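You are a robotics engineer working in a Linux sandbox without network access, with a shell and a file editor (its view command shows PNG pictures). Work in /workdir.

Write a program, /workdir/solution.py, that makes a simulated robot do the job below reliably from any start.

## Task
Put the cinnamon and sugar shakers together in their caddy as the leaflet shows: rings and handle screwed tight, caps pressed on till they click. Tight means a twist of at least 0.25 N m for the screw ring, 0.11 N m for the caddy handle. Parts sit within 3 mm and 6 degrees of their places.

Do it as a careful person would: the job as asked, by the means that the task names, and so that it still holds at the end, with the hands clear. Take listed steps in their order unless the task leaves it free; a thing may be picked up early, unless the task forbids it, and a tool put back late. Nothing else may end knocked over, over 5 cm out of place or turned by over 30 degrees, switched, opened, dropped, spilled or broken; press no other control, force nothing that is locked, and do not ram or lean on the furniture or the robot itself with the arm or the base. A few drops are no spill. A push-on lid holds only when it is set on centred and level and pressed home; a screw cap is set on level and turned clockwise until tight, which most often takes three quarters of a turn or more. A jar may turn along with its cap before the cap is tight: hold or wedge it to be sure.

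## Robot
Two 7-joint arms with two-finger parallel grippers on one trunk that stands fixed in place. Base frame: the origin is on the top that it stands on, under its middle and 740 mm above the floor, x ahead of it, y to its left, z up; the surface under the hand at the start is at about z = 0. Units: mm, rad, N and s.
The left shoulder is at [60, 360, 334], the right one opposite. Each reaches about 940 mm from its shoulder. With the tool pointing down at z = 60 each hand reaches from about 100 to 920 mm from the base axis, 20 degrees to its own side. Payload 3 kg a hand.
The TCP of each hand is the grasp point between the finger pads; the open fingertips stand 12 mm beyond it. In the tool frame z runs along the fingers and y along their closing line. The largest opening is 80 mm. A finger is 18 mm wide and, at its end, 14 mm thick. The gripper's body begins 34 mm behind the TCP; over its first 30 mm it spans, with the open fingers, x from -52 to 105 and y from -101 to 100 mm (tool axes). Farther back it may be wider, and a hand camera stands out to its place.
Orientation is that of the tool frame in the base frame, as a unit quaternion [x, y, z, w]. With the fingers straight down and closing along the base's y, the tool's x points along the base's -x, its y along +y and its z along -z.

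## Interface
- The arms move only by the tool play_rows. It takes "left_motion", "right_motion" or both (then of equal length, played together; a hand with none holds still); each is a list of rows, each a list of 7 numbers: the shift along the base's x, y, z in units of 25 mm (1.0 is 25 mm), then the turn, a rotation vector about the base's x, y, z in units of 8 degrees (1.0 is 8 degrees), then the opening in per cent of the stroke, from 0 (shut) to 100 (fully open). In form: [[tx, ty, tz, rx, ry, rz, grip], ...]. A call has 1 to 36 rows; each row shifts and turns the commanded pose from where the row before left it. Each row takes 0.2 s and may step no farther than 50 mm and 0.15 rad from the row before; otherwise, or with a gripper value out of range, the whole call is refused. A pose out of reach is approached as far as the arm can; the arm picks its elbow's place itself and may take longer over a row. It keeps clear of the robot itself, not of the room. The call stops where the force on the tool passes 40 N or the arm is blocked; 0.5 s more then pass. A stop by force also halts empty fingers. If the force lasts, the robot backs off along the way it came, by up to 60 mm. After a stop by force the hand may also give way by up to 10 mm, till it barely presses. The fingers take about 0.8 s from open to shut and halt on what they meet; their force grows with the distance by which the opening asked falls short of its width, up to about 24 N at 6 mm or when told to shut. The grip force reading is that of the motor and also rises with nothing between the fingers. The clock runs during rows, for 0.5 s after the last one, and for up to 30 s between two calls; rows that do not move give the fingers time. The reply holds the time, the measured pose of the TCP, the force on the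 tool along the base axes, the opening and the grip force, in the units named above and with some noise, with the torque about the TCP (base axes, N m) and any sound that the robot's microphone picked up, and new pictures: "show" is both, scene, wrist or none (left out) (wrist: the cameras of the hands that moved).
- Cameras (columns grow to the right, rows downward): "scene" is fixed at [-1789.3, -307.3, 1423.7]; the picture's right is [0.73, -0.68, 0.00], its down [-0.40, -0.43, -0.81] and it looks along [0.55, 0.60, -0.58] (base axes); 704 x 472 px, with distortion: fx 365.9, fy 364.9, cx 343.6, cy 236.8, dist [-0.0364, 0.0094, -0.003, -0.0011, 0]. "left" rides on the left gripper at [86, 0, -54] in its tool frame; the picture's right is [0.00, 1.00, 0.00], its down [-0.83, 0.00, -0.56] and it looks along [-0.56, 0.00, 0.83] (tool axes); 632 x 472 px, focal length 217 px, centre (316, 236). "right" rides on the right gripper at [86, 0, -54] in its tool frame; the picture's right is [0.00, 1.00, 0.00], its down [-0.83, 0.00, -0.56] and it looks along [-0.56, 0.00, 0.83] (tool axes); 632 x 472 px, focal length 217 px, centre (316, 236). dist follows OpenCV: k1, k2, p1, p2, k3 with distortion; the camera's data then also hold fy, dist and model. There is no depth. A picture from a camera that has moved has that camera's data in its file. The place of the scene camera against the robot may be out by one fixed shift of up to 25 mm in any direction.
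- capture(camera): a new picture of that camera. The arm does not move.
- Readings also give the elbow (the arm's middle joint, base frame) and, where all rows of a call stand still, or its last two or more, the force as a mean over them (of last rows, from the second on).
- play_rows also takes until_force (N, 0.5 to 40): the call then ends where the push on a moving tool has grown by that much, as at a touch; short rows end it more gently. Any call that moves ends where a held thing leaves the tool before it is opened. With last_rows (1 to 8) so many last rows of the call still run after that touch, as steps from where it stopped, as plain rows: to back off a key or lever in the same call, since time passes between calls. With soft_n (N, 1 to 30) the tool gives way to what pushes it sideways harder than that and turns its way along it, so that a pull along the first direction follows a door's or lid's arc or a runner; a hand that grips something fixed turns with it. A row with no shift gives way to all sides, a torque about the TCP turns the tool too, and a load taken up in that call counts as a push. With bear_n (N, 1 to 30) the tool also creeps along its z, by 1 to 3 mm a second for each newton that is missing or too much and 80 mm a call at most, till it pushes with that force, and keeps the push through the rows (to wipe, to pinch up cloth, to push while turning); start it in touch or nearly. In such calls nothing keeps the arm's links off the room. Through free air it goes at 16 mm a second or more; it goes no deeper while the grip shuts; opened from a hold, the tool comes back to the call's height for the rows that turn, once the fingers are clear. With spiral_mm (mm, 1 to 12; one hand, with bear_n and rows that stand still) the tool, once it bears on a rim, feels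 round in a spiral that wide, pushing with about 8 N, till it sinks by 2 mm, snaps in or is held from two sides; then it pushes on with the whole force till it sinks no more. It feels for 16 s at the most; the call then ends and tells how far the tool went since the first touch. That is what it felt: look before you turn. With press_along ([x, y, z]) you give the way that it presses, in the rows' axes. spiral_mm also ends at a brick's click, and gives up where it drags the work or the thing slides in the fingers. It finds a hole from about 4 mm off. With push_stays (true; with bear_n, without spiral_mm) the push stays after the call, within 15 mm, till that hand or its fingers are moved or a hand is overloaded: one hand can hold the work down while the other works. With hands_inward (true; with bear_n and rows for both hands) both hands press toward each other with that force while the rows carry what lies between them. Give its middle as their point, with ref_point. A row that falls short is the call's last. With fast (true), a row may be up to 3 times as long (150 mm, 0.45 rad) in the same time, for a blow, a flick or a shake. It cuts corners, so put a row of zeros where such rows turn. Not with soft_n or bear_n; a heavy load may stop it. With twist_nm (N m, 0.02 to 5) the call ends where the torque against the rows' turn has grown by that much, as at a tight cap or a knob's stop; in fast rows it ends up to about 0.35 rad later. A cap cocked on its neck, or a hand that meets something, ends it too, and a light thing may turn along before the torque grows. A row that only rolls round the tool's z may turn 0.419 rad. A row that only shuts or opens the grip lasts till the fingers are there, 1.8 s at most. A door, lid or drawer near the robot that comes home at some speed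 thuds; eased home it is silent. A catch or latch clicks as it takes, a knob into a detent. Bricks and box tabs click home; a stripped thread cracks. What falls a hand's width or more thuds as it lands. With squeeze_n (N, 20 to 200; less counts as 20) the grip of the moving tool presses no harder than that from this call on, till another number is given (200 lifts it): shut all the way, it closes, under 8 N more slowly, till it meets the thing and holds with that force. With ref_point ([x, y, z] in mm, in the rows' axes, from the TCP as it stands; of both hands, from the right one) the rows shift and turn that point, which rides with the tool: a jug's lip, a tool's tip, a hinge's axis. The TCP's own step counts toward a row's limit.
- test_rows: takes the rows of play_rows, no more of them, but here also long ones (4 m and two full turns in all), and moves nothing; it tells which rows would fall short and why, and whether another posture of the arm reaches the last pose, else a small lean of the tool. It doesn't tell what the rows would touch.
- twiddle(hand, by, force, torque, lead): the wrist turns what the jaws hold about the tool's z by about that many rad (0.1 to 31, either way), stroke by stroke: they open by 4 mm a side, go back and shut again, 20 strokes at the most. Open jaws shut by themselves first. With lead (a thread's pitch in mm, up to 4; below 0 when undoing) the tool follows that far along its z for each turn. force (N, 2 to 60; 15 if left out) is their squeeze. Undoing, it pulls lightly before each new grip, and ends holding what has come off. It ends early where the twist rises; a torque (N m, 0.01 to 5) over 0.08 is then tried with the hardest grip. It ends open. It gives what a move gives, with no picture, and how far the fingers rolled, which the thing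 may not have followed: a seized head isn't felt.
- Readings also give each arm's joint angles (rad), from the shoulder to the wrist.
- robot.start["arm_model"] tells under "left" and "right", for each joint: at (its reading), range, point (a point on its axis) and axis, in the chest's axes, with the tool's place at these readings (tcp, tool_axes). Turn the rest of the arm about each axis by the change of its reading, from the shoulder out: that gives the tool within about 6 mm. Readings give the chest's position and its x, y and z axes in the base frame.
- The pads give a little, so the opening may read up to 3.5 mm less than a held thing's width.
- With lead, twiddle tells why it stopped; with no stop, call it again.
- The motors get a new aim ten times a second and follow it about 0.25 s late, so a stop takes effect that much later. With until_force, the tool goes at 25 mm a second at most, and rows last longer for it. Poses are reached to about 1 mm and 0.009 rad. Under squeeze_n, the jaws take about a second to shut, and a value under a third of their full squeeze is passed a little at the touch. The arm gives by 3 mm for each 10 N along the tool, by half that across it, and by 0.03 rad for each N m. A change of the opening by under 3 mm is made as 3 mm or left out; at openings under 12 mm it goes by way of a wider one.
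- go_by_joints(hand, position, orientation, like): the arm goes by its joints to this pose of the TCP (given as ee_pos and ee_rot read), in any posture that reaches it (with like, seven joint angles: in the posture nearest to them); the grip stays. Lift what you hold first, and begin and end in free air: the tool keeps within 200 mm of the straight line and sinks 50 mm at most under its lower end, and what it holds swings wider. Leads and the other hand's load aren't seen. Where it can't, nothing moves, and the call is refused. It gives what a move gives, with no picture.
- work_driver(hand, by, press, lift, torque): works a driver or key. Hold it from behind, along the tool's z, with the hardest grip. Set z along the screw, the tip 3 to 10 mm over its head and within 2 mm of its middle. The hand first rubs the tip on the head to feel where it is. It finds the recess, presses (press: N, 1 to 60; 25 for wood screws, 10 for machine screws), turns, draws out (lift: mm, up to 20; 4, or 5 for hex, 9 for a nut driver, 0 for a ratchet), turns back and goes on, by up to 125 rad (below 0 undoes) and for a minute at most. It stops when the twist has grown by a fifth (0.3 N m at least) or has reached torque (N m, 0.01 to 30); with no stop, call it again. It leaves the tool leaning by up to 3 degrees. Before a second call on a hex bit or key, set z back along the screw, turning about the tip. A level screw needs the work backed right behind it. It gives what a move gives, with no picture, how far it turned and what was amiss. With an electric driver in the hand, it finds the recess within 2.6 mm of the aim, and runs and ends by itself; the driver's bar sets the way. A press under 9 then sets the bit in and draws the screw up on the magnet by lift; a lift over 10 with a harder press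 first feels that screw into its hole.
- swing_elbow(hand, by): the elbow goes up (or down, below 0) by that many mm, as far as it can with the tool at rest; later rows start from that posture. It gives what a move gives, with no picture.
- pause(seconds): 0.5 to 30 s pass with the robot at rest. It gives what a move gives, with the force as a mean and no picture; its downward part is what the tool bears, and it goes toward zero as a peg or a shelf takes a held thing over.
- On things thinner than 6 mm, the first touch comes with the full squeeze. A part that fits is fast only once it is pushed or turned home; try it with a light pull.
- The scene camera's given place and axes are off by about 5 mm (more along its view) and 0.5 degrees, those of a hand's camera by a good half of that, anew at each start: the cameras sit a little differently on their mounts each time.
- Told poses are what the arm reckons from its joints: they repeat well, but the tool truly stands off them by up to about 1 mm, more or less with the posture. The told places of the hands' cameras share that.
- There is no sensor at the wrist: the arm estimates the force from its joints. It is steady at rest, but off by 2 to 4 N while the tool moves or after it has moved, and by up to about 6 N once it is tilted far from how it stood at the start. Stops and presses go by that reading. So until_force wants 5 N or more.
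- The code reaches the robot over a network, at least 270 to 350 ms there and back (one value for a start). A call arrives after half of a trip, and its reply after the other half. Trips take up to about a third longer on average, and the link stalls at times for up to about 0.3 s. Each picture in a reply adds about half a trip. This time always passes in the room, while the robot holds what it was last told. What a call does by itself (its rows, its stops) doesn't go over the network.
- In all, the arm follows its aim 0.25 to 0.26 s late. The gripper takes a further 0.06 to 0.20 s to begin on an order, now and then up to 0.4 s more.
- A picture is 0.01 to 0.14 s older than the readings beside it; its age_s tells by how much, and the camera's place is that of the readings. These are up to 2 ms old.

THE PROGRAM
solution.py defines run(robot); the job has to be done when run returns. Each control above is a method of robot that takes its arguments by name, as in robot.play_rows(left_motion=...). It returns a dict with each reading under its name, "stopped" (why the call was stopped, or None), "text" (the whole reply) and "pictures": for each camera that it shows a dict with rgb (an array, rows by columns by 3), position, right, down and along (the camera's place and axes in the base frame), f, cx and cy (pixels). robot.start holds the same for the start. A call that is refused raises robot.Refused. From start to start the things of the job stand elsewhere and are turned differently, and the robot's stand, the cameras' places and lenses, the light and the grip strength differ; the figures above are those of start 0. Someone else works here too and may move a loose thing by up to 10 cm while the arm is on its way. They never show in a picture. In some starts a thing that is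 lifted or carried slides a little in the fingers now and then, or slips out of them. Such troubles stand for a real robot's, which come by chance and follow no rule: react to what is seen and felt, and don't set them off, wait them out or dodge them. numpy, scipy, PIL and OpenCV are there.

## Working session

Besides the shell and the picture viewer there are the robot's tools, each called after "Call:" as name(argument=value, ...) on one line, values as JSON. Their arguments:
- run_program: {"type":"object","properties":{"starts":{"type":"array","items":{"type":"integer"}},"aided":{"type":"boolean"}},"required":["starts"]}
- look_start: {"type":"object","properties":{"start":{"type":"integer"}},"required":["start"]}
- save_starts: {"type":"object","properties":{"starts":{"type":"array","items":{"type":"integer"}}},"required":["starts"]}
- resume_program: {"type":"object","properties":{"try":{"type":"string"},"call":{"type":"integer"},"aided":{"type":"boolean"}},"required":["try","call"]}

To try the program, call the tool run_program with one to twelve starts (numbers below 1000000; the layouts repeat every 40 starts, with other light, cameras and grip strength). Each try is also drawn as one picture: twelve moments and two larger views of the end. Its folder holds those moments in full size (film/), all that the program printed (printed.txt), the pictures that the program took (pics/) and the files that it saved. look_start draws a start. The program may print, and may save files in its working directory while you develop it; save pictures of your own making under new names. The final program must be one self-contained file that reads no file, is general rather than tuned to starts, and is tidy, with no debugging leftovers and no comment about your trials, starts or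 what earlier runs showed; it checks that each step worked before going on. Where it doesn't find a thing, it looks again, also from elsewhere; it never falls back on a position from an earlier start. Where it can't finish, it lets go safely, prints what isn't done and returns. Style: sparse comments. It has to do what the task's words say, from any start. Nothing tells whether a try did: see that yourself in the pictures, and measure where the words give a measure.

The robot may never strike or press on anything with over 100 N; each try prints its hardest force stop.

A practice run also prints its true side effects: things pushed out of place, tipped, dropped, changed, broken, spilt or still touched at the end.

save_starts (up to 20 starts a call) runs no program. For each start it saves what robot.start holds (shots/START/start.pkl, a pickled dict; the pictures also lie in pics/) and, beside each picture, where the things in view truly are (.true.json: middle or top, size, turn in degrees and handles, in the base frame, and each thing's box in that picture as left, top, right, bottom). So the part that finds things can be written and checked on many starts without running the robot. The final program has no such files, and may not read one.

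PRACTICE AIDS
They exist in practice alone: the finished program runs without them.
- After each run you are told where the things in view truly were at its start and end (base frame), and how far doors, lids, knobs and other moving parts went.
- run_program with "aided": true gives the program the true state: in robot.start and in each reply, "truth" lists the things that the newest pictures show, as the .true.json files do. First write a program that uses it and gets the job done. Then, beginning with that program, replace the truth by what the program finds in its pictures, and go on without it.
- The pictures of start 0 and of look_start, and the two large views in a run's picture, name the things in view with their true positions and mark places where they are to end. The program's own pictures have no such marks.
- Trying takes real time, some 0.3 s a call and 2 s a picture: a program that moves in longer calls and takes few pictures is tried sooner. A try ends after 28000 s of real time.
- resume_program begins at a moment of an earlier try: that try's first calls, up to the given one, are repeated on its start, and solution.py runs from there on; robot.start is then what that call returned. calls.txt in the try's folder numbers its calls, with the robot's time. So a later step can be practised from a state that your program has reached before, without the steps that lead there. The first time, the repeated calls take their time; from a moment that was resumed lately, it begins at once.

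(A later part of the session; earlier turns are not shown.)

View /workdir/pics/scenes0.png

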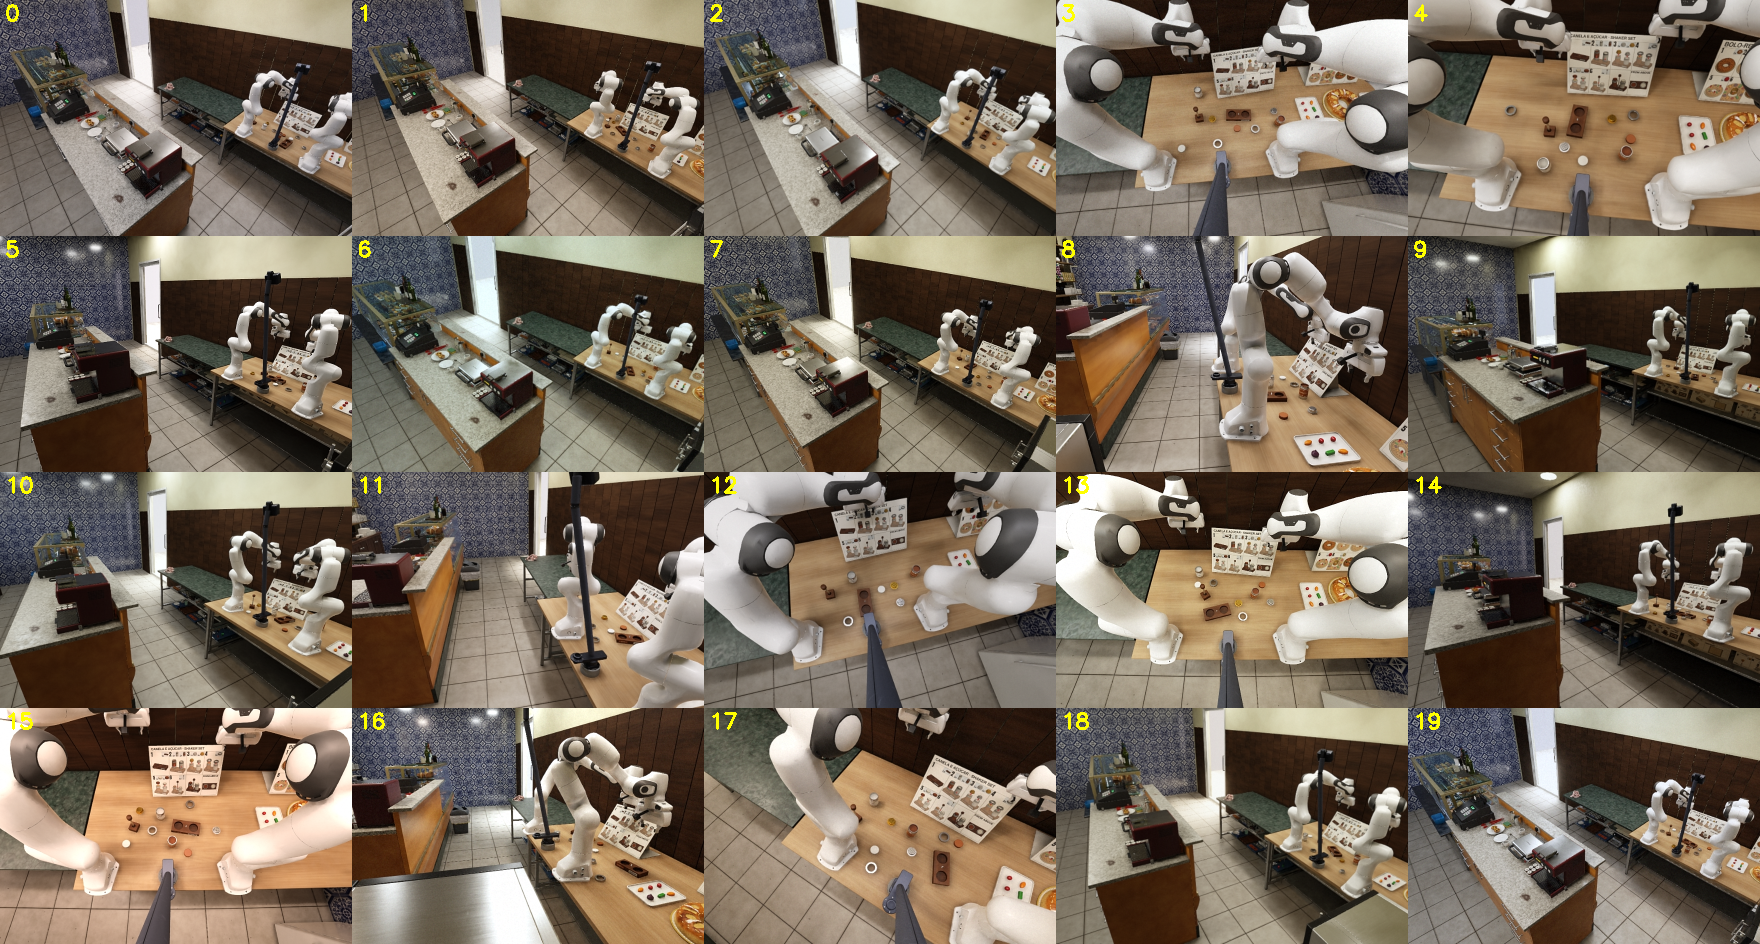

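```bash
cd /workdir; python3 - <<'E'
import cv2,numpy as np,pickle,json
d=pickle.load(open('shots/4/start.pkl','rb'))
im=d['pictures']['scene']['rgb'][:,:,::-1].copy()
cv2.imwrite('pics/s4.png',cv2.resize(im,None,fx=2,fy=2,interpolation=cv2.INTER_CUBIC))
d=pickle.load(open('shots/1/start.pkl','rb'))
im=d['pictures']['right']['rgb'][:290,:,::-1][::-1,::-1].copy()
cv2.imwrite('pics/leaf1.png',cv2.resize(im,None,fx=2.5,fy=2.5,interpolation=cv2.INTER_CUBIC))
for s in range(40):
    d=pickle.load(open(f'shots/{s}/start.pkl','rb'))
    p=d['pictures']
    print(s,p['scene']['position'],p['scene']['f'],p['left']['f'],p['left']['rgb'].shape,p['left']['cx'],p['left']['cy'],p['right']['f'],p['left'].get('dist'),np.round(p['left']['position']-d['left_ee_pos'],1),p['left']['along'],d['chest position'], d['arm_model']['left']['point'][0],d['arm_model']['right']['point'][0])
E
```

```text
0 [-1789.3  -307.3  1423.7] 365.9 216.8 (472, 632, 3) 316.0 236.0 216.8 None [-85.4  -0.4  54.7] [ 0.5626  0.0016 -0.8267] [-0.2, -0.0, 333.9] [60.0, 360.0, 0.0] [60.0, -360.0, 0.0]
1 [-1656.4  -350.9  1375.4] 361.0 216.8 (472, 632, 3) 316.0 236.0 216.8 None [-85.4  -0.2  54.3] [ 5.642e-01 -4.000e-04 -8.256e-01] [-0.1, -0.2, 333.9] [60.0, 360.0, 0.0] [60.0, -360.0, 0.0]
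2 [-1593.   -341.8  1549.4] 365.0 216.8 (472, 632, 3) 316.0 236.0 216.8 None [-85.3   0.   54.5] [ 0.5615  0.0009 -0.8275] [0.1, -0.1, 334.2] [60.0, 360.0, 0.0] [60.0, -360.0, 0.0]
3 [-87.1  -6.7 865.5] 285.7 216.8 (472, 632, 3) 316.0 236.0 216.8 None [-85.5  -0.1  54.6] [ 5.621e-01 -6.000e-04 -8.271e-01] [0.0, 0.1, 334.0] [60.0, 360.0, 0.0] [60.0, -360.0, 0.0]
4 [-85.7   7.2 866.5] 390.9 216.8 (472, 632, 3) 316.0 236.0 216.8 None [-85.4   0.   54.6] [ 0.5618 -0.001  -0.8273] [0.0, 0.0, 334.1] [60.0, 360.0, 0.0] [60.0, -360.0, 0.0]
5 [-1514.8  -851.7   874.1] 399.9 216.8 (472, 632, 3) 316.0 236.0 216.8 None [-85.4  -0.4  54.5] [ 5.637e-01  3.000e-04 -8.261e-01] [0.1, 0.1, 334.0] [60.0, 360.0, 0.0] [60.0, -360.0, 0.0]
6 [-2068.3  -537.6  1520.3] 424.4 216.8 (472, 632, 3) 316.0 236.0 216.8 None [-85.6  -0.1  54.5] [ 5.615e-01 -3.000e-04 -8.275e-01] [0.1, -0.1, 333.9] [60.0, 360.0, 0.0] [60.0, -360.0, 0.0]
7 [-1927.2  -664.   1447.7] 416.2 216.8 (472, 632, 3) 316.0 236.0 216.8 None [-85.3  -0.1  54.8] [ 0.563  -0.0016 -0.8264] [-0.1, -0.1, 334.0] [60.0, 360.0, 0.0] [60.0, -360.0, 0.0]
8 [ -142.5 -1163.9   628.6] 421.4 216.8 (472, 632, 3) 316.0 236.0 216.8 None [-85.3  -0.3  54.4] [ 5.622e-01  6.000e-04 -8.270e-01] [0.1, -0.1, 333.9] [60.0, 360.0, 0.0] [60.0, -360.0, 0.0]
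9 [-2217.4  -762.3   820. ] 435.1 216.8 (472, 632, 3) 316.0 236.0 216.8 None [-85.4  -0.1  54.3] [ 5.618e-01 -5.000e-04 -8.273e-01] [-0.1, -0.1, 334.1] [60.0, 360.0, 0.0] [60.0, -360.0, 0.0]
10 [-1352.7  -935.4   889.2] 395.1 216.8 (472, 632, 3) 316.0 236.0 216.8 None [-85.7  -0.2  54.5] [ 5.642e-01 -3.000e-04 -8.256e-01] [0.1, 0.1, 334.0] [60.0, 360.0, 0.0] [60.0, -360.0, 0.0]
11 [-482.3 -791.   849. ] 437.3 216.8 (472, 632, 3) 316.0 236.0 216.8 None [-85.2   0.   54.5] [ 0.5636  0.0009 -0.8261] [0.1, 0.1, 334.2] [60.0, 360.0, 0.0] [60.0, -360.0, 0.0]
12 [-98.6 -14.6 858.6] 298.6 216.8 (472, 632, 3) 316.0 236.0 216.8 None [-85.5  -0.1  54.6] [ 0.5623  0.0017 -0.8269] [0.0, -0.1, 334.1] [60.0, 360.0, 0.0] [60.0, -360.0, 0.0]
13 [-8.540e+01  2.000e-01  8.665e+02] 285.2 216.8 (472, 632, 3) 316.0 236.0 216.8 None [-85.5  -0.5  54.6] [ 0.5616  0.     -0.8275] [-0.0, -0.2, 333.9] [60.0, 360.0, 0.0] [60.0, -360.0, 0.0]
14 [-1594.9  -790.2   631.4] 373.8 216.8 (472, 632, 3) 316.0 236.0 216.8 None [-85.4  -0.1  54.7] [ 0.5623  0.0011 -0.8269] [0.1, -0.1, 333.8] [60.0, 360.0, 0.0] [60.0, -360.0, 0.0]
15 [-9.060e+01 -2.000e-01  8.627e+02] 313.4 216.8 (472, 632, 3) 316.0 236.0 216.8 None [-85.4  -0.5  54.9] [ 5.610e-01  2.000e-04 -8.279e-01] [0.0, -0.0, 334.2] [60.0, 360.0, 0.0] [60.0, -360.0, 0.0]
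16 [ -472.6 -1294.9   619.1] 421.8 216.8 (472, 632, 3) 316.0 236.0 216.8 None [-85.5  -0.1  54.5] [ 0.5649  0.0021 -0.8251] [0.1, 0.1, 333.9] [60.0, 360.0, 0.0] [60.0, -360.0, 0.0]
17 [-97.4  37.7 865.3] 349.9 216.8 (472, 632, 3) 316.0 236.0 216.8 None [-85.2  -0.2  54.8] [ 5.592e-01 -4.000e-04 -8.291e-01] [-0.1, -0.2, 334.1] [60.0, 360.0, 0.0] [60.0, -360.0, 0.0]
18 [-1437.9 -1124.8  1161.6] 469.3 216.8 (472, 632, 3) 316.0 236.0 216.8 None [-85.4   0.   54.6] [ 0.5613 -0.0009 -0.8276] [-0.1, -0.0, 334.2] [60.0, 360.0, 0.0] [60.0, -360.0, 0.0]
19 [-1951.1  -551.8  1552.6] 418.4 216.8 (472, 632, 3) 316.0 236.0 216.8 None [-85.3  -0.2  54.8] [ 0.5636 -0.     -0.826 ] [0.0, -0.1, 334.0] [60.0, 360.0, 0.0] [60.0, -360.0, 0.0]
20 [-1640.9  -315.   1557.2] 369.7 216.8 (472, 632, 3) 316.0 236.0 216.8 None [-85.6  -0.2  54.8] [ 0.5605 -0.0011 -0.8281] [0.1, -0.1, 334.0] [60.0, 360.0, 0.0] [60.0, -360.0, 0.0]
21 [-1821.8  -666.3   854.3] 376.0 216.8 (472, 632, 3) 316.0 236.0 216.8 None [-85.4  -0.1  54.4] [ 5.617e-01  5.000e-04 -8.273e-01] [-0.0, 0.1, 333.9] [60.0, 360.0, 0.0] [60.0, -360.0, 0.0]
22 [-89.3  -5.6 863.8] 372.0 216.8 (472, 632, 3) 316.0 236.0 216.8 None [-85.3  -0.6  54.3] [ 0.5636  0.0019 -0.826 ] [0.0, 0.0, 334.0] [60.0, 360.0, 0.0] [60.0, -360.0, 0.0]
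23 [-91.7 -19.1 863.8] 338.3 216.8 (472, 632, 3) 316.0 236.0 216.8 None [-86.6  -0.1  54. ] [ 0.5608 -0.0015 -0.828 ] [0.1, -0.0, 333.9] [60.0, 360.0, 0.0] [60.0, -360.0, 0.0]
24 [-8.550e+01  8.000e-01  8.665e+02] 379.8 216.8 (472, 632, 3) 316.0 236.0 216.8 None [-85.6  -0.2  54.4] [ 0.562   0.0017 -0.8271] [0.1, -0.0, 334.1] [60.0, 360.0, 0.0] [60.0, -360.0, 0.0]
25 [-1431.2  -868.3   961.8] 400.4 216.8 (472, 632, 3) 316.0 236.0 216.8 None [-85.6  -0.3  54.6] [ 5.619e-01  5.000e-04 -8.272e-01] [0.0, -0.2, 334.1] [60.0, 360.0, 0.0] [60.0, -360.0, 0.0]
26 [-473.2 -493.7 1439.9] 384.7 216.8 (472, 632, 3) 316.0 236.0 216.8 None [-85.5  -0.1  54.4] [ 0.561   0.0012 -0.8278] [0.1, 0.2, 333.9] [60.0, 360.0, 0.0] [60.0, -360.0, 0.0]
27 [-1200.9 -1032.9  1409.3] 474.6 216.8 (472, 632, 3) 316.0 236.0 216.8 None [-85.5  -0.5  54.4] [ 5.638e-01 -8.000e-04 -8.259e-01] [-0.0, -0.1, 334.1] [60.0, 360.0, 0.0] [60.0, -360.0, 0.0]
28 [-90.   -8.2 863.5] 287.9 216.8 (472, 632, 3) 316.0 236.0 216.8 None [-85.6  -0.1  54.4] [ 5.620e-01  5.000e-04 -8.272e-01] [-0.1, -0.0, 334.0] [60.0, 360.0, 0.0] [60.0, -360.0, 0.0]
29 [ -100.7 -1291.8   597.9] 516.1 216.8 (472, 632, 3) 316.0 236.0 216.8 None [-85.9  -0.2  54. ] [ 5.630e-01 -4.000e-04 -8.264e-01] [0.0, 0.0, 333.9] [60.0, 360.0, 0.0] [60.0, -360.0, 0.0]
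30 [-1854.5  -360.9  1274.4] 352.9 216.8 (472, 632, 3) 316.0 236.0 216.8 None [-85.4  -0.5  54.5] [ 5.630e-01 -1.000e-04 -8.265e-01] [0.1, -0.1, 334.0] [60.0, 360.0, 0.0] [60.0, -360.0, 0.0]
31 [-1063.1  3319.4   880.6] 571.2 216.8 (472, 632, 3) 316.0 236.0 216.8 None [-85.5  -0.4  54.6] [ 0.562   0.0028 -0.8272] [0.0, -0.2, 334.1] [60.0, 360.0, 0.0] [60.0, -360.0, 0.0]
32 [-1562.3  -682.9  1056.5] 374.7 216.8 (472, 632, 3) 316.0 236.0 216.8 None [-85.3  -0.4  54.6] [ 0.5625  0.0013 -0.8269] [-0.1, -0.1, 334.0] [60.0, 360.0, 0.0] [60.0, -360.0, 0.0]
33 [-1480.8  -423.3  1562.3] 343.9 216.8 (472, 632, 3) 316.0 236.0 216.8 None [-85.6  -0.2  54.4] [ 5.622e-01  5.000e-04 -8.270e-01] [-0.0, -0.0, 334.2] [60.0, 360.0, 0.0] [60.0, -360.0, 0.0]
34 [-1717.3  -343.   1401.4] 337.0 216.8 (472, 632, 3) 316.0 236.0 216.8 None [-85.4  -0.2  54.7] [ 0.5619  0.0014 -0.8272] [0.1, -0.0, 334.0] [60.0, 360.0, 0.0] [60.0, -360.0, 0.0]
35 [-87.7  -4.1 864.9] 328.5 216.8 (472, 632, 3) 316.0 236.0 216.8 None [-85.2  -0.3  54.6] [ 0.5605  0.0009 -0.8281] [0.0, -0.1, 334.1] [60.0, 360.0, 0.0] [60.0, -360.0, 0.0]
36 [-1606.2  -356.8  1500. ] 351.0 216.8 (472, 632, 3) 316.0 236.0 216.8 None [-85.6   0.   54.4] [ 5.627e-01 -2.000e-04 -8.267e-01] [-0.2, 0.0, 334.0] [60.0, 360.0, 0.0] [60.0, -360.0, 0.0]
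37 [-1384.3  -876.9   934.5] 322.0 216.8 (472, 632, 3) 316.0 236.0 216.8 None [-85.4  -0.1  54.6] [ 5.615e-01 -2.000e-04 -8.275e-01] [0.1, -0.0, 334.0] [60.0, 360.0, 0.0] [60.0, -360.0, 0.0]
38 [ -272.8 -1219.4   648.5] 397.6 216.8 (472, 632, 3) 316.0 236.0 216.8 None [-85.4   0.   54.6] [ 5.631e-01 -6.000e-04 -8.264e-01] [0.0, -0.1, 334.0] [60.0, 360.0, 0.0] [60.0, -360.0, 0.0]
39 [-1916.4  -545.1   648.1] 355.3 216.8 (472, 632, 3) 316.0 236.0 216.8 None [-85.5   0.   54.4] [ 0.5617  0.0011 -0.8274] [-0.0, -0.1, 334.0] [60.0, 360.0, 0.0] [60.0, -360.0, 0.0]
```

View /workdir/pics/s4.png

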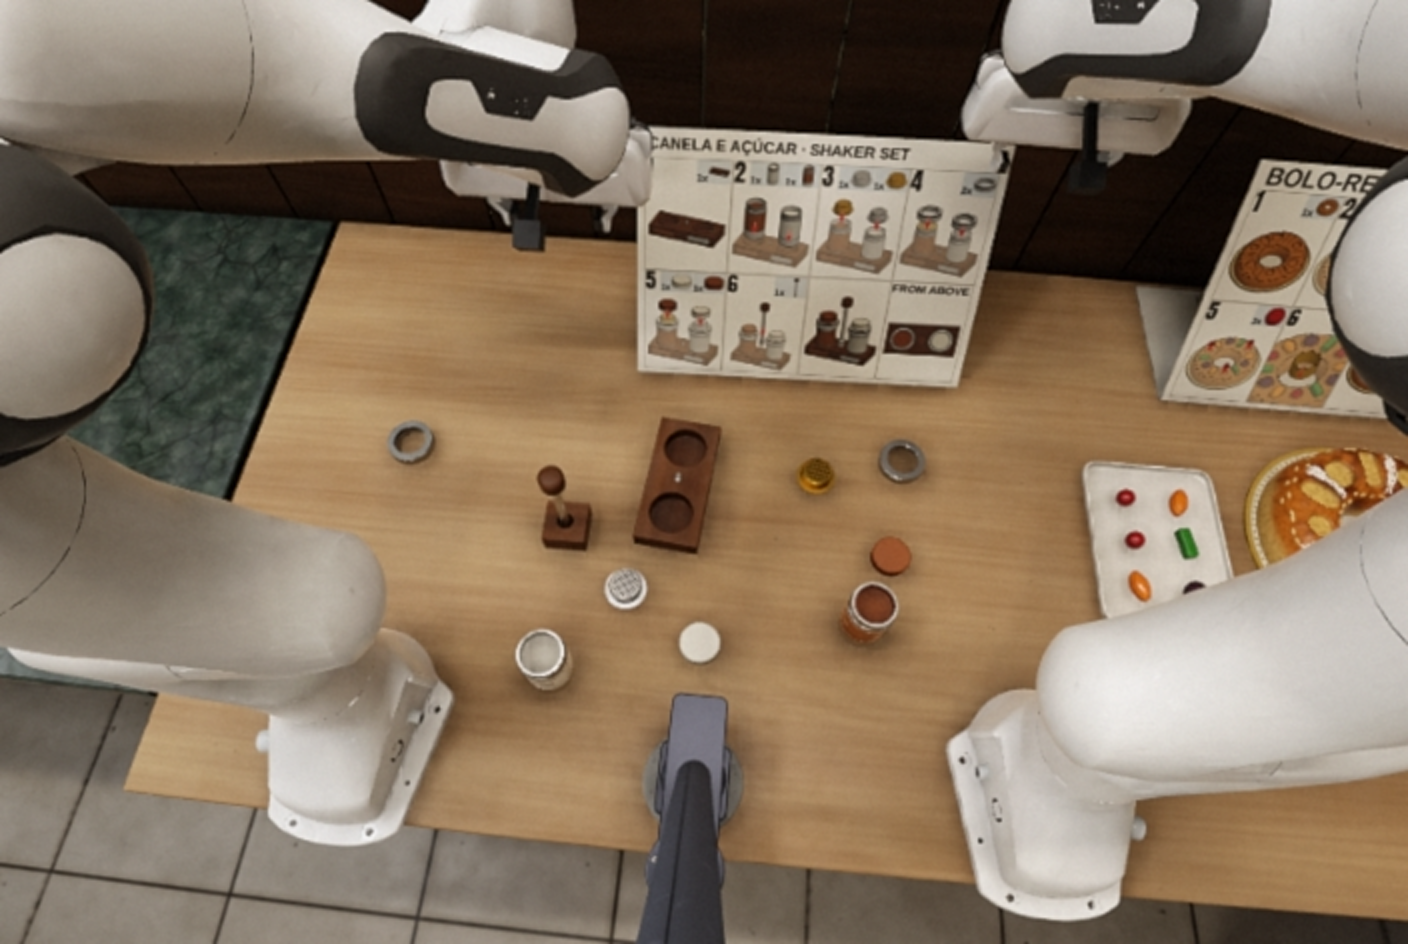

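View /workdir/pics/leaf1.png

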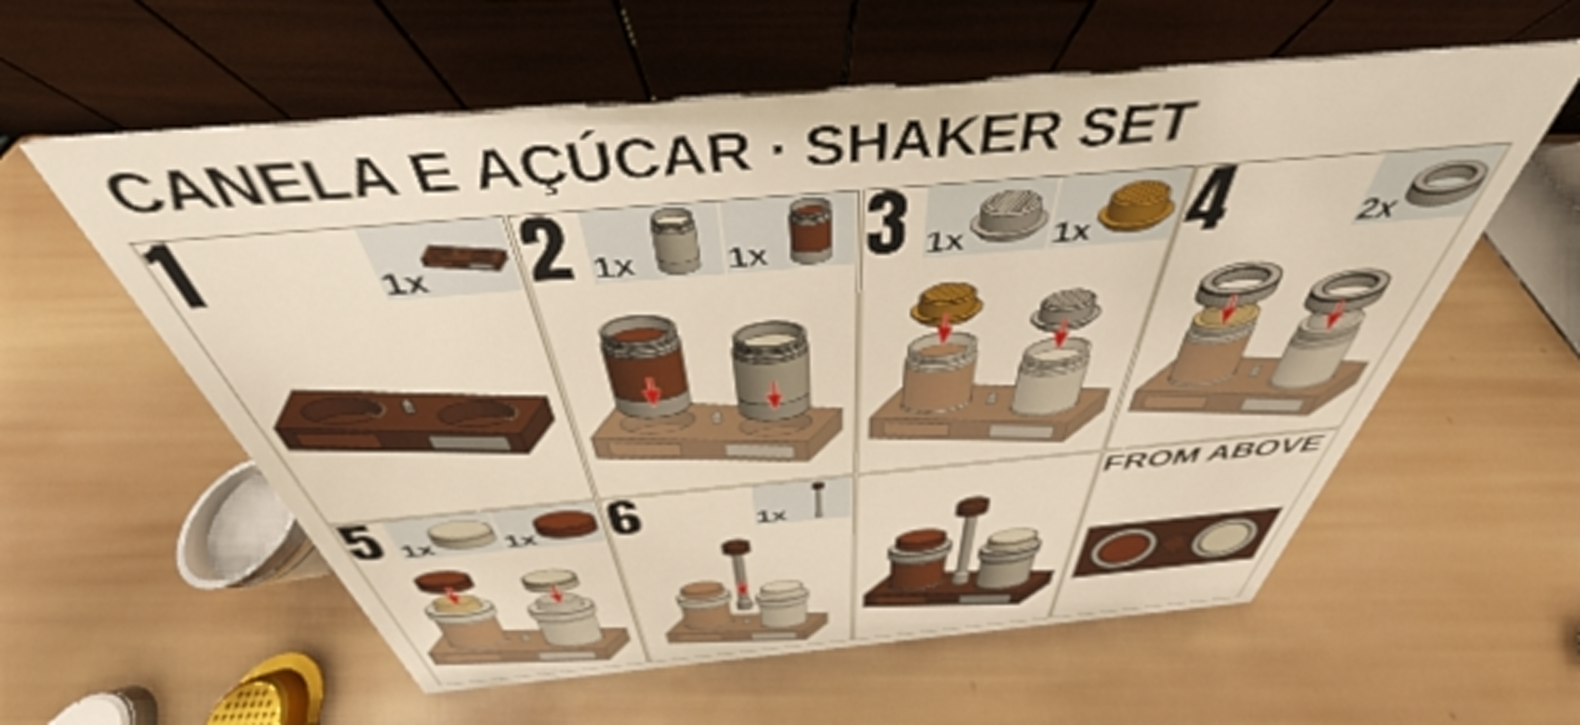

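```bash
mkdir -p /workdir/dev; cd /workdir; cat > dev/lib0.py <<'E'
import numpy as np, pickle
from scipy.spatial.transform import Rotation as Rot
R0 = np.diag([-1., 1, -1])
def Rz(a): return Rot.from_euler('z', a).as_matrix()
def Ry(a): return Rot.from_euler('y', a).as_matrix()
def down(yaw, tilt=0.): return Rz(yaw) @ Ry(tilt) @ R0
class B:
    def __init__(s, robot):
        s.r = robot; s.last = robot.start; s.grip = {'left': 100, 'right': 100}; s.log=[]
        s.truth = robot.start.get('truth')
    def pose(s, h):
        return np.array(s.last[h + '_ee_pos']), Rot.from_quat(s.last[h + '_ee_rot']).as_matrix()
    def rows(s, h, p, R, grip=None, step=45., n=None):
        p0, Ra = s.pose(h)
        d = np.array(p, float) - p0
        w = Rot.from_matrix(R @ Ra.T).as_rotvec() if R is not None else np.zeros(3)
        n = n or int(max(1, np.ceil(np.linalg.norm(d) / step), np.ceil(np.linalg.norm(w) / .14)))
        g = s.grip[h] if grip is None else grip
        return [list(d / n / 25) + list(np.degrees(w) / n / 8) + [g]] * n
    def play(s, h, rows, **k):
        s.last = s.r.play_rows(**{h + '_motion': rows}, **k); s.grip[h] = rows[-1][6]
        if s.last.get('truth'): s.truth = s.last['truth']
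        s.brief(h)
        return s.last
    def brief(s,h):
        l=s.last
        print(' ',h,'t',l['time'],l[h+'_ee_pos'],'F',l[h+'_wrist_force'],'T',l[h+'_ft_torque'],'op',l[h+'_opening'],l[h+'_gripper_force'],'q',np.round(l[h+'_joint angles'],2),'stop',l['stopped'], {k:v for k,v in l.items() if not k.startswith(('left','right','chest')) and k not in('time','text','stopped','pictures','truth')})
    def go(s, h, p, R=None, grip=None, step=45., n=None, **k):
        return s.play(h, s.rows(h, p, R, grip, step, n), **k)
    def snap(s,h,name):
        r=s.r.capture(camera=h)
        p=r['pictures'][h]
        s.log.append(dict(name=name,hand=h,pic=p,pose=s.pose(h) if h!='scene' else None,truth=r.get('truth')))
        if r.get('truth'): s.truth = r['truth']
        return r
    def save(s): pickle.dump(s.log,open('log.pkl','wb'))
    def find(s,name): return [t for t in s.truth if t['name']==name]
E
cat > dev/e1.py <<'E'
def run(robot):
    import os; print(os.getcwd(), os.listdir('.'), os.path.exists('/workdir/dev'))
    b=B(robot)
    print([ (t['name'],t['centre']) for t in b.truth])
    print(dir(robot))
    r=b.go('left',[400,300,330],down(0)); print(r['text'])
    r=robot.test_rows(right_motion=[[-20,20,-10,0,0,0,100]]); print({k:v for k,v in r.items()})
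    r=robot.test_rows(right_motion=[[-10,0,0,0,0,0,100]]); print({k:v for k,v in r.items()})
    r=robot.test_rows(left_motion=[[-12,-4,-12,0,0,0,100]]); print({k:v for k,v in r.items()})
    b.go('left',[350,420,330],down(0))
    b.go('right',[500,-200,330],down(0))
    b.go('right',[330,-100,330],down(0,np.radians(34)))
    r=b.snap('right','top'); print(r['text'], r.keys())
    b.go('right',[300,-100,300],down(0))
    b.snap('right','fwd')
    for nm,xy,z in [('gold',(370,-118),60),('ring',(400,-224),55),('brown',(272,-207),75),('cinn',(188,-172),125)]:
        yaw=np.radians(90 if nm=='cinn' else 0)
        p,_=b.pose('right')
        b.go('right',[xy[0],xy[1],180],down(yaw))
        b.go('right',[xy[0],xy[1],z],down(yaw))
        b.snap('right',nm)
        b.go('right',[xy[0],xy[1],180],down(yaw))
    for nm,xy,z,yaw in [('silver',(204,96),80,0),('white',(148,6),110,30),('sugar',(104,165),125,90),('caddy',(340,49),80,90),('caddy2',(340,49),80,0),('handle',(272,174),180,90)]:
        yaw=np.radians(yaw)
        b.go('right',[xy[0],xy[1],220],down(yaw))
        b.go('right',[xy[0],xy[1],z],down(yaw))
        b.snap('right',nm)
        b.go('right',[xy[0],xy[1],220],down(yaw))
    b.save()
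E
cat dev/lib0.py dev/e1.py > solution.py
```

```text
(no output)
```

Call:
run_program(starts=[4], aided=true)

```text
start 4: the program ran to its end; ended at 71 s after 50 calls; force stops 0; side effects: none; picture: runs/004_start4/film.png
truly, at the start (base frame, mm): shaker caddy middle [340.0, 49.0, 19.0], turned -6.0 degrees; cinnamon shaker middle [188.0, -172.0, 41.0], turned -20.0 degrees; gold sieve middle [370.0, -118.0, 12.0], turned -164.0 degrees; sugar shaker middle [104.0, 165.0, 41.0], turned 67.0 degrees; silver sieve middle [204.0, 96.0, 12.0], turned -48.0 degrees; screw ring middle [400.0, -224.0, 7.0], turned -164.0 degrees; brown cap middle [272.0, -207.0, 8.0], turned 159.0 degrees; screw ring middle [368.0, 389.0, 7.0], turned 180.0 degrees; white cap middle [148.0, 6.0, 8.0], turned -113.0 degrees; caddy handle middle [272.0, 174.0, 77.0], turned 90.0 degrees; leaflet middle [608.0, -87.0, 133.0], turned -88.0 degrees; handle holder middle [272.0, 174.0, 15.0], turned -90.0 degrees; candied cherry middle [373.0, -495.0, 14.0], turned 20.0 degrees; candied orange middle [374.0, -563.0, 12.0], turned -15.0 degrees; candied cherry middle [317.0, -498.0, 14.0], turned -1.0 degrees
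truly, at the end (base frame, mm): shaker caddy middle [340.0, 49.0, 19.0], turned -6.0 degrees; cinnamon shaker middle [188.0, -172.0, 41.0], turned -20.0 degrees; gold sieve middle [370.0, -118.0, 12.0], turned -164.0 degrees; sugar shaker middle [104.0, 165.0, 41.0], turned 67.0 degrees; silver sieve middle [204.0, 96.0, 12.0], turned -48.0 degrees; screw ring middle [400.0, -224.0, 7.0], turned -164.0 degrees; brown cap middle [272.0, -207.0, 8.0], turned 159.0 degrees; screw ring middle [368.0, 389.0, 7.0], turned 180.0 degrees; white cap middle [148.0, 6.0, 8.0], turned -113.0 degrees; caddy handle middle [272.0, 174.0, 77.0], turned 90.0 degrees; handle holder middle [272.0, 174.0, 15.0], turned -90.0 degrees; leaflet middle [608.0, -87.0, 133.0], turned -88.0 degrees
0, 0.6, 2.5] T [-0.12, -0.17, 0.13] op 80.0 0.0 q [ 0.84 -0.01  0.5   2.8   0.01  0.35  0.81] stop None {'head pan, tilt': [0.098, 1.115]}
  right t 45.8 [148.0, 4.9, 219.2] F [-0.4, -0.3, -0.2] T [0.08, -0.11, 0.02] op 80.0 0.1 q [ 0.91 -0.38  0.46  2.75  0.24  0.74  0.63] stop None {'head pan, tilt': [0.098, 1.115]}
  right t 48.2 [103.6, 165.3, 220.4] F [-0.9, -1.4, 1.4] T [0.17, -0.32, -0.02] op 80.0 0.0 q [ 0.97  0.1   0.52  2.26 -0.07  0.79 -0.03] stop None {'head pan, tilt': [0.098, 1.115]}
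  right t 49.6 [104.4, 165.0, 124.1] F [-0.1, -1.7, 1.1] T [0.1, -0.07, 0.17] op 80.0 0.1 q [ 1.01  0.32  0.46  2.3  -0.26  0.56  0.1 ] stop None {'head pan, tilt': [0.098, 1.115]}
  right t 51.5 [104.1, 165.3, 221.5] F [-0.3, -0.3, -0.6] T [-0.05, -0.09, 0.05] op 80.0 0.1 q [ 0.95  0.1   0.54  2.27 -0.08  0.78 -0.03] stop None {'head pan, tilt': [0.098, 1.115]}
  right t 53.6 [340.1, 48.1, 219.9] F [-0.8, -0.5, 1.5] T [-0.05, -0.19, 0.16] op 80.0 0.1 q [ 0.66  0.    0.31  2.38  0.    0.76 -0.61] stop None {'head pan, tilt': [0.098, 1.115]}
  right t 55.2 [340.6, 49.1, 79.5] F [-1.3, -0.2, 1.3] T [-0.04, -0.17, 0.19] op 80.0 0.0 q [ 0.76  0.34  0.19  2.4  -0.16  0.42 -0.49] stop None {'head pan, tilt': [0.098, 1.115]}
  right t 57.3 [339.0, 48.8, 219.9] F [-0.4, -0.7, 0.4] T [0.18, -0.06, 0.01] op 80.0 0.0 q [ 0.7   0.    0.27  2.38  0.    0.76 -0.6 ] stop None {'head pan, tilt': [0.098, 1.115]}
  right t 60.7 [340.1, 49.6, 220.0] F [-0.8, -1.2, 0.4] T [0.06, -0.2, 0.08] op 80.0 0.0 q [ 0.7   0.01  0.28  2.37 -0.    0.76  0.98] stop None {'head pan, tilt': [0.098, 1.115]}
  right t 62.5 [340.0, 49.0, 79.8] F [-0.5, -2.0, 0.7] T [0.18, -0.12, 0.12] op 80.0 0.0 q [ 0.73  0.34  0.22  2.4  -0.18  0.41  1.1 ] stop None {'head pan, tilt': [0.098, 1.115]}
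  right t 64.7 [340.3, 48.4, 220.0] F [0.3, -0.7, 0.4] T [0.02, -0.07, -0.03] op 80.0 0.0 q [ 0.67  0.    0.3   2.38 -0.    0.76  0.98] stop None {'head pan, tilt': [0.098, 1.115]}
  right t 67.9 [272.1, 175.2, 220.3] F [-0.2, -1.7, 0.1] T [0.21, -0.15, -0.01] op 80.0 0.1 q [ 0.78  0.24  0.42  2.09 -0.14  0.84 -0.28] stop None {'head pan, tilt': [0.098, 1.115]}
  right t 68.9 [271.8, 173.5, 179.3] F [0.1, 0.1, 1.4] T [-0.06, -0.07, 0.11] op 80.0 0.1 q [ 0.79  0.3   0.41  2.12 -0.17  0.75 -0.26] stop None {'head pan, tilt': [0.098, 1.115]}
  right t 70.6 [272.2, 174.3, 220.9] F [-0.5, -0.5, 0.4] T [-0.03, -0.09, 0.02] op 80.0 0.0 q [ 0.77  0.23  0.43  2.1  -0.13  0.83 -0.29] stop None {'head pan, tilt': [0.098, 1.115]}
```

```bash
cd /workdir; ls runs/004_start4 runs/004_start4/pics; head -c 6000 runs/004_start4/printed.txt | cut -c1-900; head -5 runs/004_start4/calls.txt
```

```text
runs/004_start4:
calls.txt
film
film.png
log.pkl
pics
printed.txt
solution.py

runs/004_start4/pics:
000_left.json
000_left.png
000_right.json
000_right.png
000_scene.json
000_scene.png
009_right.json
009_right.png
011_right.json
011_right.png
015_right.json
015_right.png
020_right.json
020_right.png
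025_right.json
025_right.png
030_right.json
030_right.png
035_right.json
035_right.png
040_right.json
040_right.png
045_right.json
045_right.png
050_right.json
050_right.png
056_right.json
056_right.png
061_right.json
061_right.png
/workdir/runs/004_start4 ['.link', 'solution.py', 'printed.txt', 'pics'] True
[('shaker caddy', [340.0, 49.0, 19.0]), ('cinnamon shaker', [188.0, -172.0, 41.0]), ('gold sieve', [370.0, -118.0, 12.0]), ('sugar shaker', [104.0, 165.0, 41.0]), ('silver sieve', [204.0, 96.0, 12.0]), ('screw ring', [400.0, -224.0, 7.0]), ('brown cap', [272.0, -207.0, 8.0]), ('screw ring', [368.0, 389.0, 7.0]), ('white cap', [148.0, 6.0, 8.0]), ('caddy handle', [272.0, 174.0, 77.0]), ('leaflet', [608.0, -87.0, 133.0]), ('handle holder', [272.0, 174.0, 15.0]), ('candied cherry', [373.0, -495.0, 14.0]), ('candied orange', [374.0, -563.0, 12.0]), ('candied cherry', [317.0, -498.0, 14.0])]
['Refused', '__class__', '__copy__', '__deepcopy__', '__delattr__', '__dict__', '__dir__', '__doc__', '__eq__', '__firstlineno__', '__format__', '__ge__', '__getattr__', '__getattribute__', '__getstate__', '__gt__', '__hash__', '__init__', '__init_subclass__', '__le__', '__lt__', '__module__', '__ne__', '__new__', '__reduce__', '__reduce_ex__', '__repr__', '__setattr__', '__sizeof__', '__static_attributes__', '__str__', '__subclasshook__', '__weakref__', '_answer', '_n', 'start']
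  left t 1.5 [399.7, 299.7, 330.3] F [-1.0, -2.7, 0.0] T [0.33, -0.16, -0.09] op 80.0 0.0 q [-0.1  -0.66  0.26  2.68  0.18  1.12  0.02] stop None {'head pan, tilt': [0.098, 1.115]}
time: 1.5
left_ee_pos: [399.7, 299.7, 330.3]
left_ee_rot: [0.0, 1.0, -0.002, 0.002]
left_wrist_force: [-1.0, -2.7, 0.0]
left_ft_torque: [0.33, -0.16, -0.09]
left_opening: 80.0
left_gripper_force: 0.0
left_joint angles: [-0.103, -0.665, 0.257, 2.677, 0.178, 1.115, 0.023]
left_elbow: [-68.8, 326.0, 632.2]
right_ee_pos: [611.7, -311.8, 291.6]
right_ee_rot: [0.0, 1.0, 0.0, -0.001]
right_wrist_force: [-1.2, 0.4, 0.7]
right_ft_torque: [-0.03, -0.18, -0.03]
right_opening: 80.0
right_gripper_force: 0.1
right_joint angles: [0.073, 0.061, 0.012, 2.101, -0.002, 0.981, 0.087]
right_elbow: [160.9, -351.0, 644.1]
left joints allow a turn about the tool's z of: [4.712, -2.793]
chest position: [0.0, 0.0, 334.1]
chest axes: [[1.0, 0.0001, 0.0], [-0.0001, 1.0, 0.0], [0.0, 0.0, 1.0]]
head pan, tilt: [0.098, 1.115]
{'stopped': None, 'text': "right hand would fall short: row 1 (row 1: the arm would meet the robot's body; short by 28.0 mm and 0.0 rad; no clear posture reaches the last pose from here; it does with the tool turned by [0.367, 0.367, 0.0] rad about the base axes)", 'right hand would fall short': "row 1 (row 1: the arm would meet the robot's body; short by 28.0 mm and 0.0 rad; no clear posture reaches the last pose from here; it does with the tool turned by [0.367, 0.367, 0.0] rad about the base axes)", 'truth': [{'name': 'shaker caddy', 'centre': [340.0, 49.0, 19.0], 'size': [164.0, 76.0, 38.0], 'yaw': -6.0, 'tilt': 0, 'foot_top_z': [0.0, 38.0]}, {'name': 'cinnamon shaker', 'centre': [188.0, -172.0, 41.0], 'size': [50.0, 50.0, 82.0], 'yaw': -20.0, 'tilt': 0, 'foot_top_z': [0.0, 82.0]}, {'name': 'gold sieve',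 'centre': [370.0, -118.0, 12.0], 'size': [48.0, 48.0, 23.0], 'yaw': -164.0, 'til
{'stopped': None, 'text': 'every row is in reach', 'every row is in reach': '', 'truth': [{'name': 'shaker caddy', 'centre': [340.0, 49.0, 19.0], 'size': [164.0, 76.0, 38.0], 'yaw': -6.0, 'tilt': 0, 'foot_top_z': [0.0, 38.0]}, {'name': 'cinnamon shaker', 'centre': [188.0, -172.0, 41.0], 'size': [50.0, 50.0, 82.0], 'yaw': -20.0, 'tilt': 0, 'foot_top_z': [0.0, 82.0]}, {'name': 'gold sieve', 'centre': [370.0, -118.0, 12.0], 'size': [48.0, 48.0, 23.0], 'yaw': -164.0, 'tilt': 0, 'foot_top_z': [0.0, 23.0]}, {'name': 'sugar shaker', 'centre': [104.0, 165.0, 41.0], 'size': [50.0, 50.0, 82.0], 'yaw': 67.0, 'tilt': 0, 'foot_top_z': [0.0, 82.0]}, {'name': 'silver sieve', 'centre': [204.0, 96.0, 12.0], 'size': [48.0, 48.0, 23.0], 'yaw': -48.0, 'tilt': 0, 'foot_top_z': [0.0, 23.0]}, {'name': 'screw ring', 'centre': [400.0, -224.0, 7.0], 'size': [56.0, 56.0, 15.0], 'yaw': -164.0, 'tilt': 0, 'foot_top_
1 1.5 s play_rows
2 1.8 s test_rows
3 2.2 s test_rows
4 2.5 s test_rows
5 3.9 s play_rows
```

```bash
cd /workdir; grep -n "^  right\|^  left" runs/004_start4/printed.txt | cut -c1-170 | head -24; python3 - <<'E'
import pickle,cv2,numpy as np
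L=pickle.load(open('runs/004_start4/log.pkl','rb'))
D={l['name']:l for l in L}
im=np.hstack([D[n]['pic']['rgb'][:,:,::-1] for n in('top','fwd')])
cv2.imwrite('pics/a.png',cv2.resize(im,None,fx=1.4,fy=1.4,interpolation=cv2.INTER_CUBIC))
ims=[cv2.resize(D[n]['pic']['rgb'][150:370,196:436,::-1],None,fx=2,fy=2,interpolation=cv2.INTER_CUBIC) for n in('gold','ring','brown','cinn','silver','white','sugar','handle')]
cv2.imwrite('pics/b.png',np.vstack([np.hstack(ims[:4]),np.hstack(ims[4:])]))
E
```

```text
4:  left t 1.5 [399.7, 299.7, 330.3] F [-1.0, -2.7, 0.0] T [0.33, -0.16, -0.09] op 80.0 0.0 q [-0.1  -0.66  0.26  2.68  0.18  1.12  0.02] stop None {'head pan, tilt': [0.
29:  left t 3.9 [349.9, 419.6, 329.6] F [0.0, -3.4, 0.4] T [0.4, -0.01, -0.17] op 80.0 0.0 q [-0.23 -0.83  0.02  2.79  0.02  1.18 -0.22] stop None {'head pan, tilt': [0.0
30:  right t 5.7 [499.7, -199.8, 330.6] F [0.8, -1.1, 1.0] T [0.13, -0.06, 0.08] op 80.0 0.0 q [ 0.2  -0.24  0.15  2.34  0.04  1.04  0.32] stop None {'head pan, tilt': [0
31:  right t 7.6 [330.7, -100.1, 329.2] F [-0.3, -1.0, 1.1] T [0.06, -0.09, -0.05] op 80.0 0.1 q [ 0.34 -0.22  0.24  2.3   0.35  1.58  0.46] stop None {'head pan, tilt': 
33:  right t 9.9 [300.9, -100.8, 301.1] F [-0.2, -0.7, 1.6] T [0.08, -0.05, 0.06] op 80.0 0.1 q [ 0.4  -0.62  0.41  2.7   0.28  1.04  0.59] stop None {'head pan, tilt': [
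34:  right t 12.1 [368.8, -117.0, 179.9] F [-1.2, 0.5, 0.6] T [-0.17, -0.18, 0.08] op 80.0 0.0 q [ 0.25 -0.2   0.44  2.73  0.15  0.6   0.56] stop None {'head pan, tilt': 
35:  right t 13.6 [370.0, -118.2, 59.5] F [-1.0, -0.4, 2.3] T [-0.06, -0.16, 0.19] op 80.0 0.1 q [ 0.26  0.23  0.33  2.71 -0.36  0.22  0.93] stop None {'head pan, tilt': 
36:  right t 15.5 [370.6, -118.1, 180.1] F [-0.6, -1.2, -1.1] T [0.09, -0.09, 0.05] op 80.0 0.0 q [ 0.18 -0.21  0.51  2.73  0.19  0.6   0.52] stop None {'head pan, tilt':
37:  right t 17.7 [399.6, -223.7, 180.0] F [-0.8, 0.8, 1.1] T [-0.19, -0.21, 0.1] op 80.0 0.1 q [ 0.08 -0.28  0.33  2.82  0.16  0.6   0.26] stop None {'head pan, tilt': [
38:  right t 20.1 [399.6, -224.4, 55.0] F [0.1, 0.7, 2.0] T [-0.07, -0.03, 0.12] op 80.0 0.0 q [ 0.05  0.2   0.25  2.8  -0.32  0.16  0.61] stop None {'head pan, tilt': [0
39:  right t 22.8 [401.2, -223.9, 180.6] F [-1.3, -0.9, -0.5] T [0.0, -0.12, -0.06] op 80.0 0.1 q [ 0.04 -0.28  0.38  2.81  0.18  0.6   0.25] stop None {'head pan, tilt':
40:  right t 24.8 [271.5, -207.0, 179.2] F [0.6, -0.2, 1.2] T [0.08, -0.02, 0.04] op 80.0 0.1 q [-0.25 -1.23  1.2   3.04  1.16  1.27 -0.14] stop None {'head pan, tilt': [
41:  right t 26.2 [272.2, -207.4, 75.3] F [-0.5, -0.1, 1.5] T [-0.03, 0.01, 0.14] op 80.0 0.0 q [-0.46 -1.22  1.73  3.    1.68  1.21 -0.3 ] stop None {'head pan, tilt': [
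42:  right t 28.2 [271.6, -207.4, 180.1] F [-0.4, -0.5, 0.8] T [0.12, 0.0, -0.03] op 80.0 0.0 q [-0.32 -1.38  1.26  3.02  1.24  1.42 -0.2 ] stop None {'head pan, tilt': [
43:  right t 29.9 [248.9, -195.6, 180.9] F [0.4, -0.3, 0.2] T [0.03, -0.16, 0.04] op 80.0 0.1 q [-0.28 -1.72  1.35  3.03  1.36  1.75 -0.63] stop None {'head pan, tilt': [
44:  right t 30.9 [246.2, -192.5, 177.5] F [-0.7, -0.9, 1.4] T [0.09, -0.2, 0.21] op 80.0 0.0 q [-0.26 -1.72  1.36  3.04  1.38  1.75 -0.69] stop None {'head pan, tilt': [
45:  right t 32.6 [240.7, -188.5, 178.1] F [-0.1, -0.7, 0.9] T [0.09, -0.14, 0.12] op 80.0 0.0 q [-0.24 -1.72  1.36  3.03  1.36  1.75 -0.79] stop None {'head pan, tilt': 
46:  right t 34.3 [223.9, -56.2, 198.0] F [-0.5, -1.9, -0.2] T [0.23, -0.22, 0.1] op 80.0 0.1 q [-0.2  -1.39  1.33  2.74  1.28  1.51 -0.17] stop None {'head pan, tilt': [
47:  right t 38.5 [203.3, 95.0, 79.1] F [0.0, -1.2, 1.0] T [0.13, -0.09, 0.01] op 80.0 0.0 q [ 0.85  0.32  0.37  2.46 -0.32  0.4   1.5 ] stop None {'head pan, tilt': [0.0
48:  right t 40.6 [204.3, 96.5, 221.1] F [0.5, 0.4, 0.4] T [-0.06, -0.01, -0.08] op 80.0 0.1 q [ 0.75 -0.05  0.51  2.44  0.04  0.75  1.24] stop None {'head pan, tilt': [0
49:  right t 42.4 [148.0, 5.2, 218.9] F [0.0, 1.1, 1.7] T [-0.1, 0.01, -0.07] op 80.0 0.0 q [ 0.94 -0.37  0.42  2.76  0.22  0.74  0.65] stop None {'head pan, tilt': [0.09
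50:  right t 43.8 [147.8, 7.2, 111.0] F [-1.0, 0.6, 2.5] T [-0.12, -0.17, 0.13] op 80.0 0.0 q [ 0.84 -0.01  0.5   2.8   0.01  0.35  0.81] stop None {'head pan, tilt': [0.
51:  right t 45.8 [148.0, 4.9, 219.2] F [-0.4, -0.3, -0.2] T [0.08, -0.11, 0.02] op 80.0 0.1 q [ 0.91 -0.38  0.46  2.75  0.24  0.74  0.63] stop None {'head pan, tilt': [0
52:  right t 48.2 [103.6, 165.3, 220.4] F [-0.9, -1.4, 1.4] T [0.17, -0.32, -0.02] op 80.0 0.0 q [ 0.97  0.1   0.52  2.26 -0.07  0.79 -0.03] stop None {'head pan, tilt': 
```

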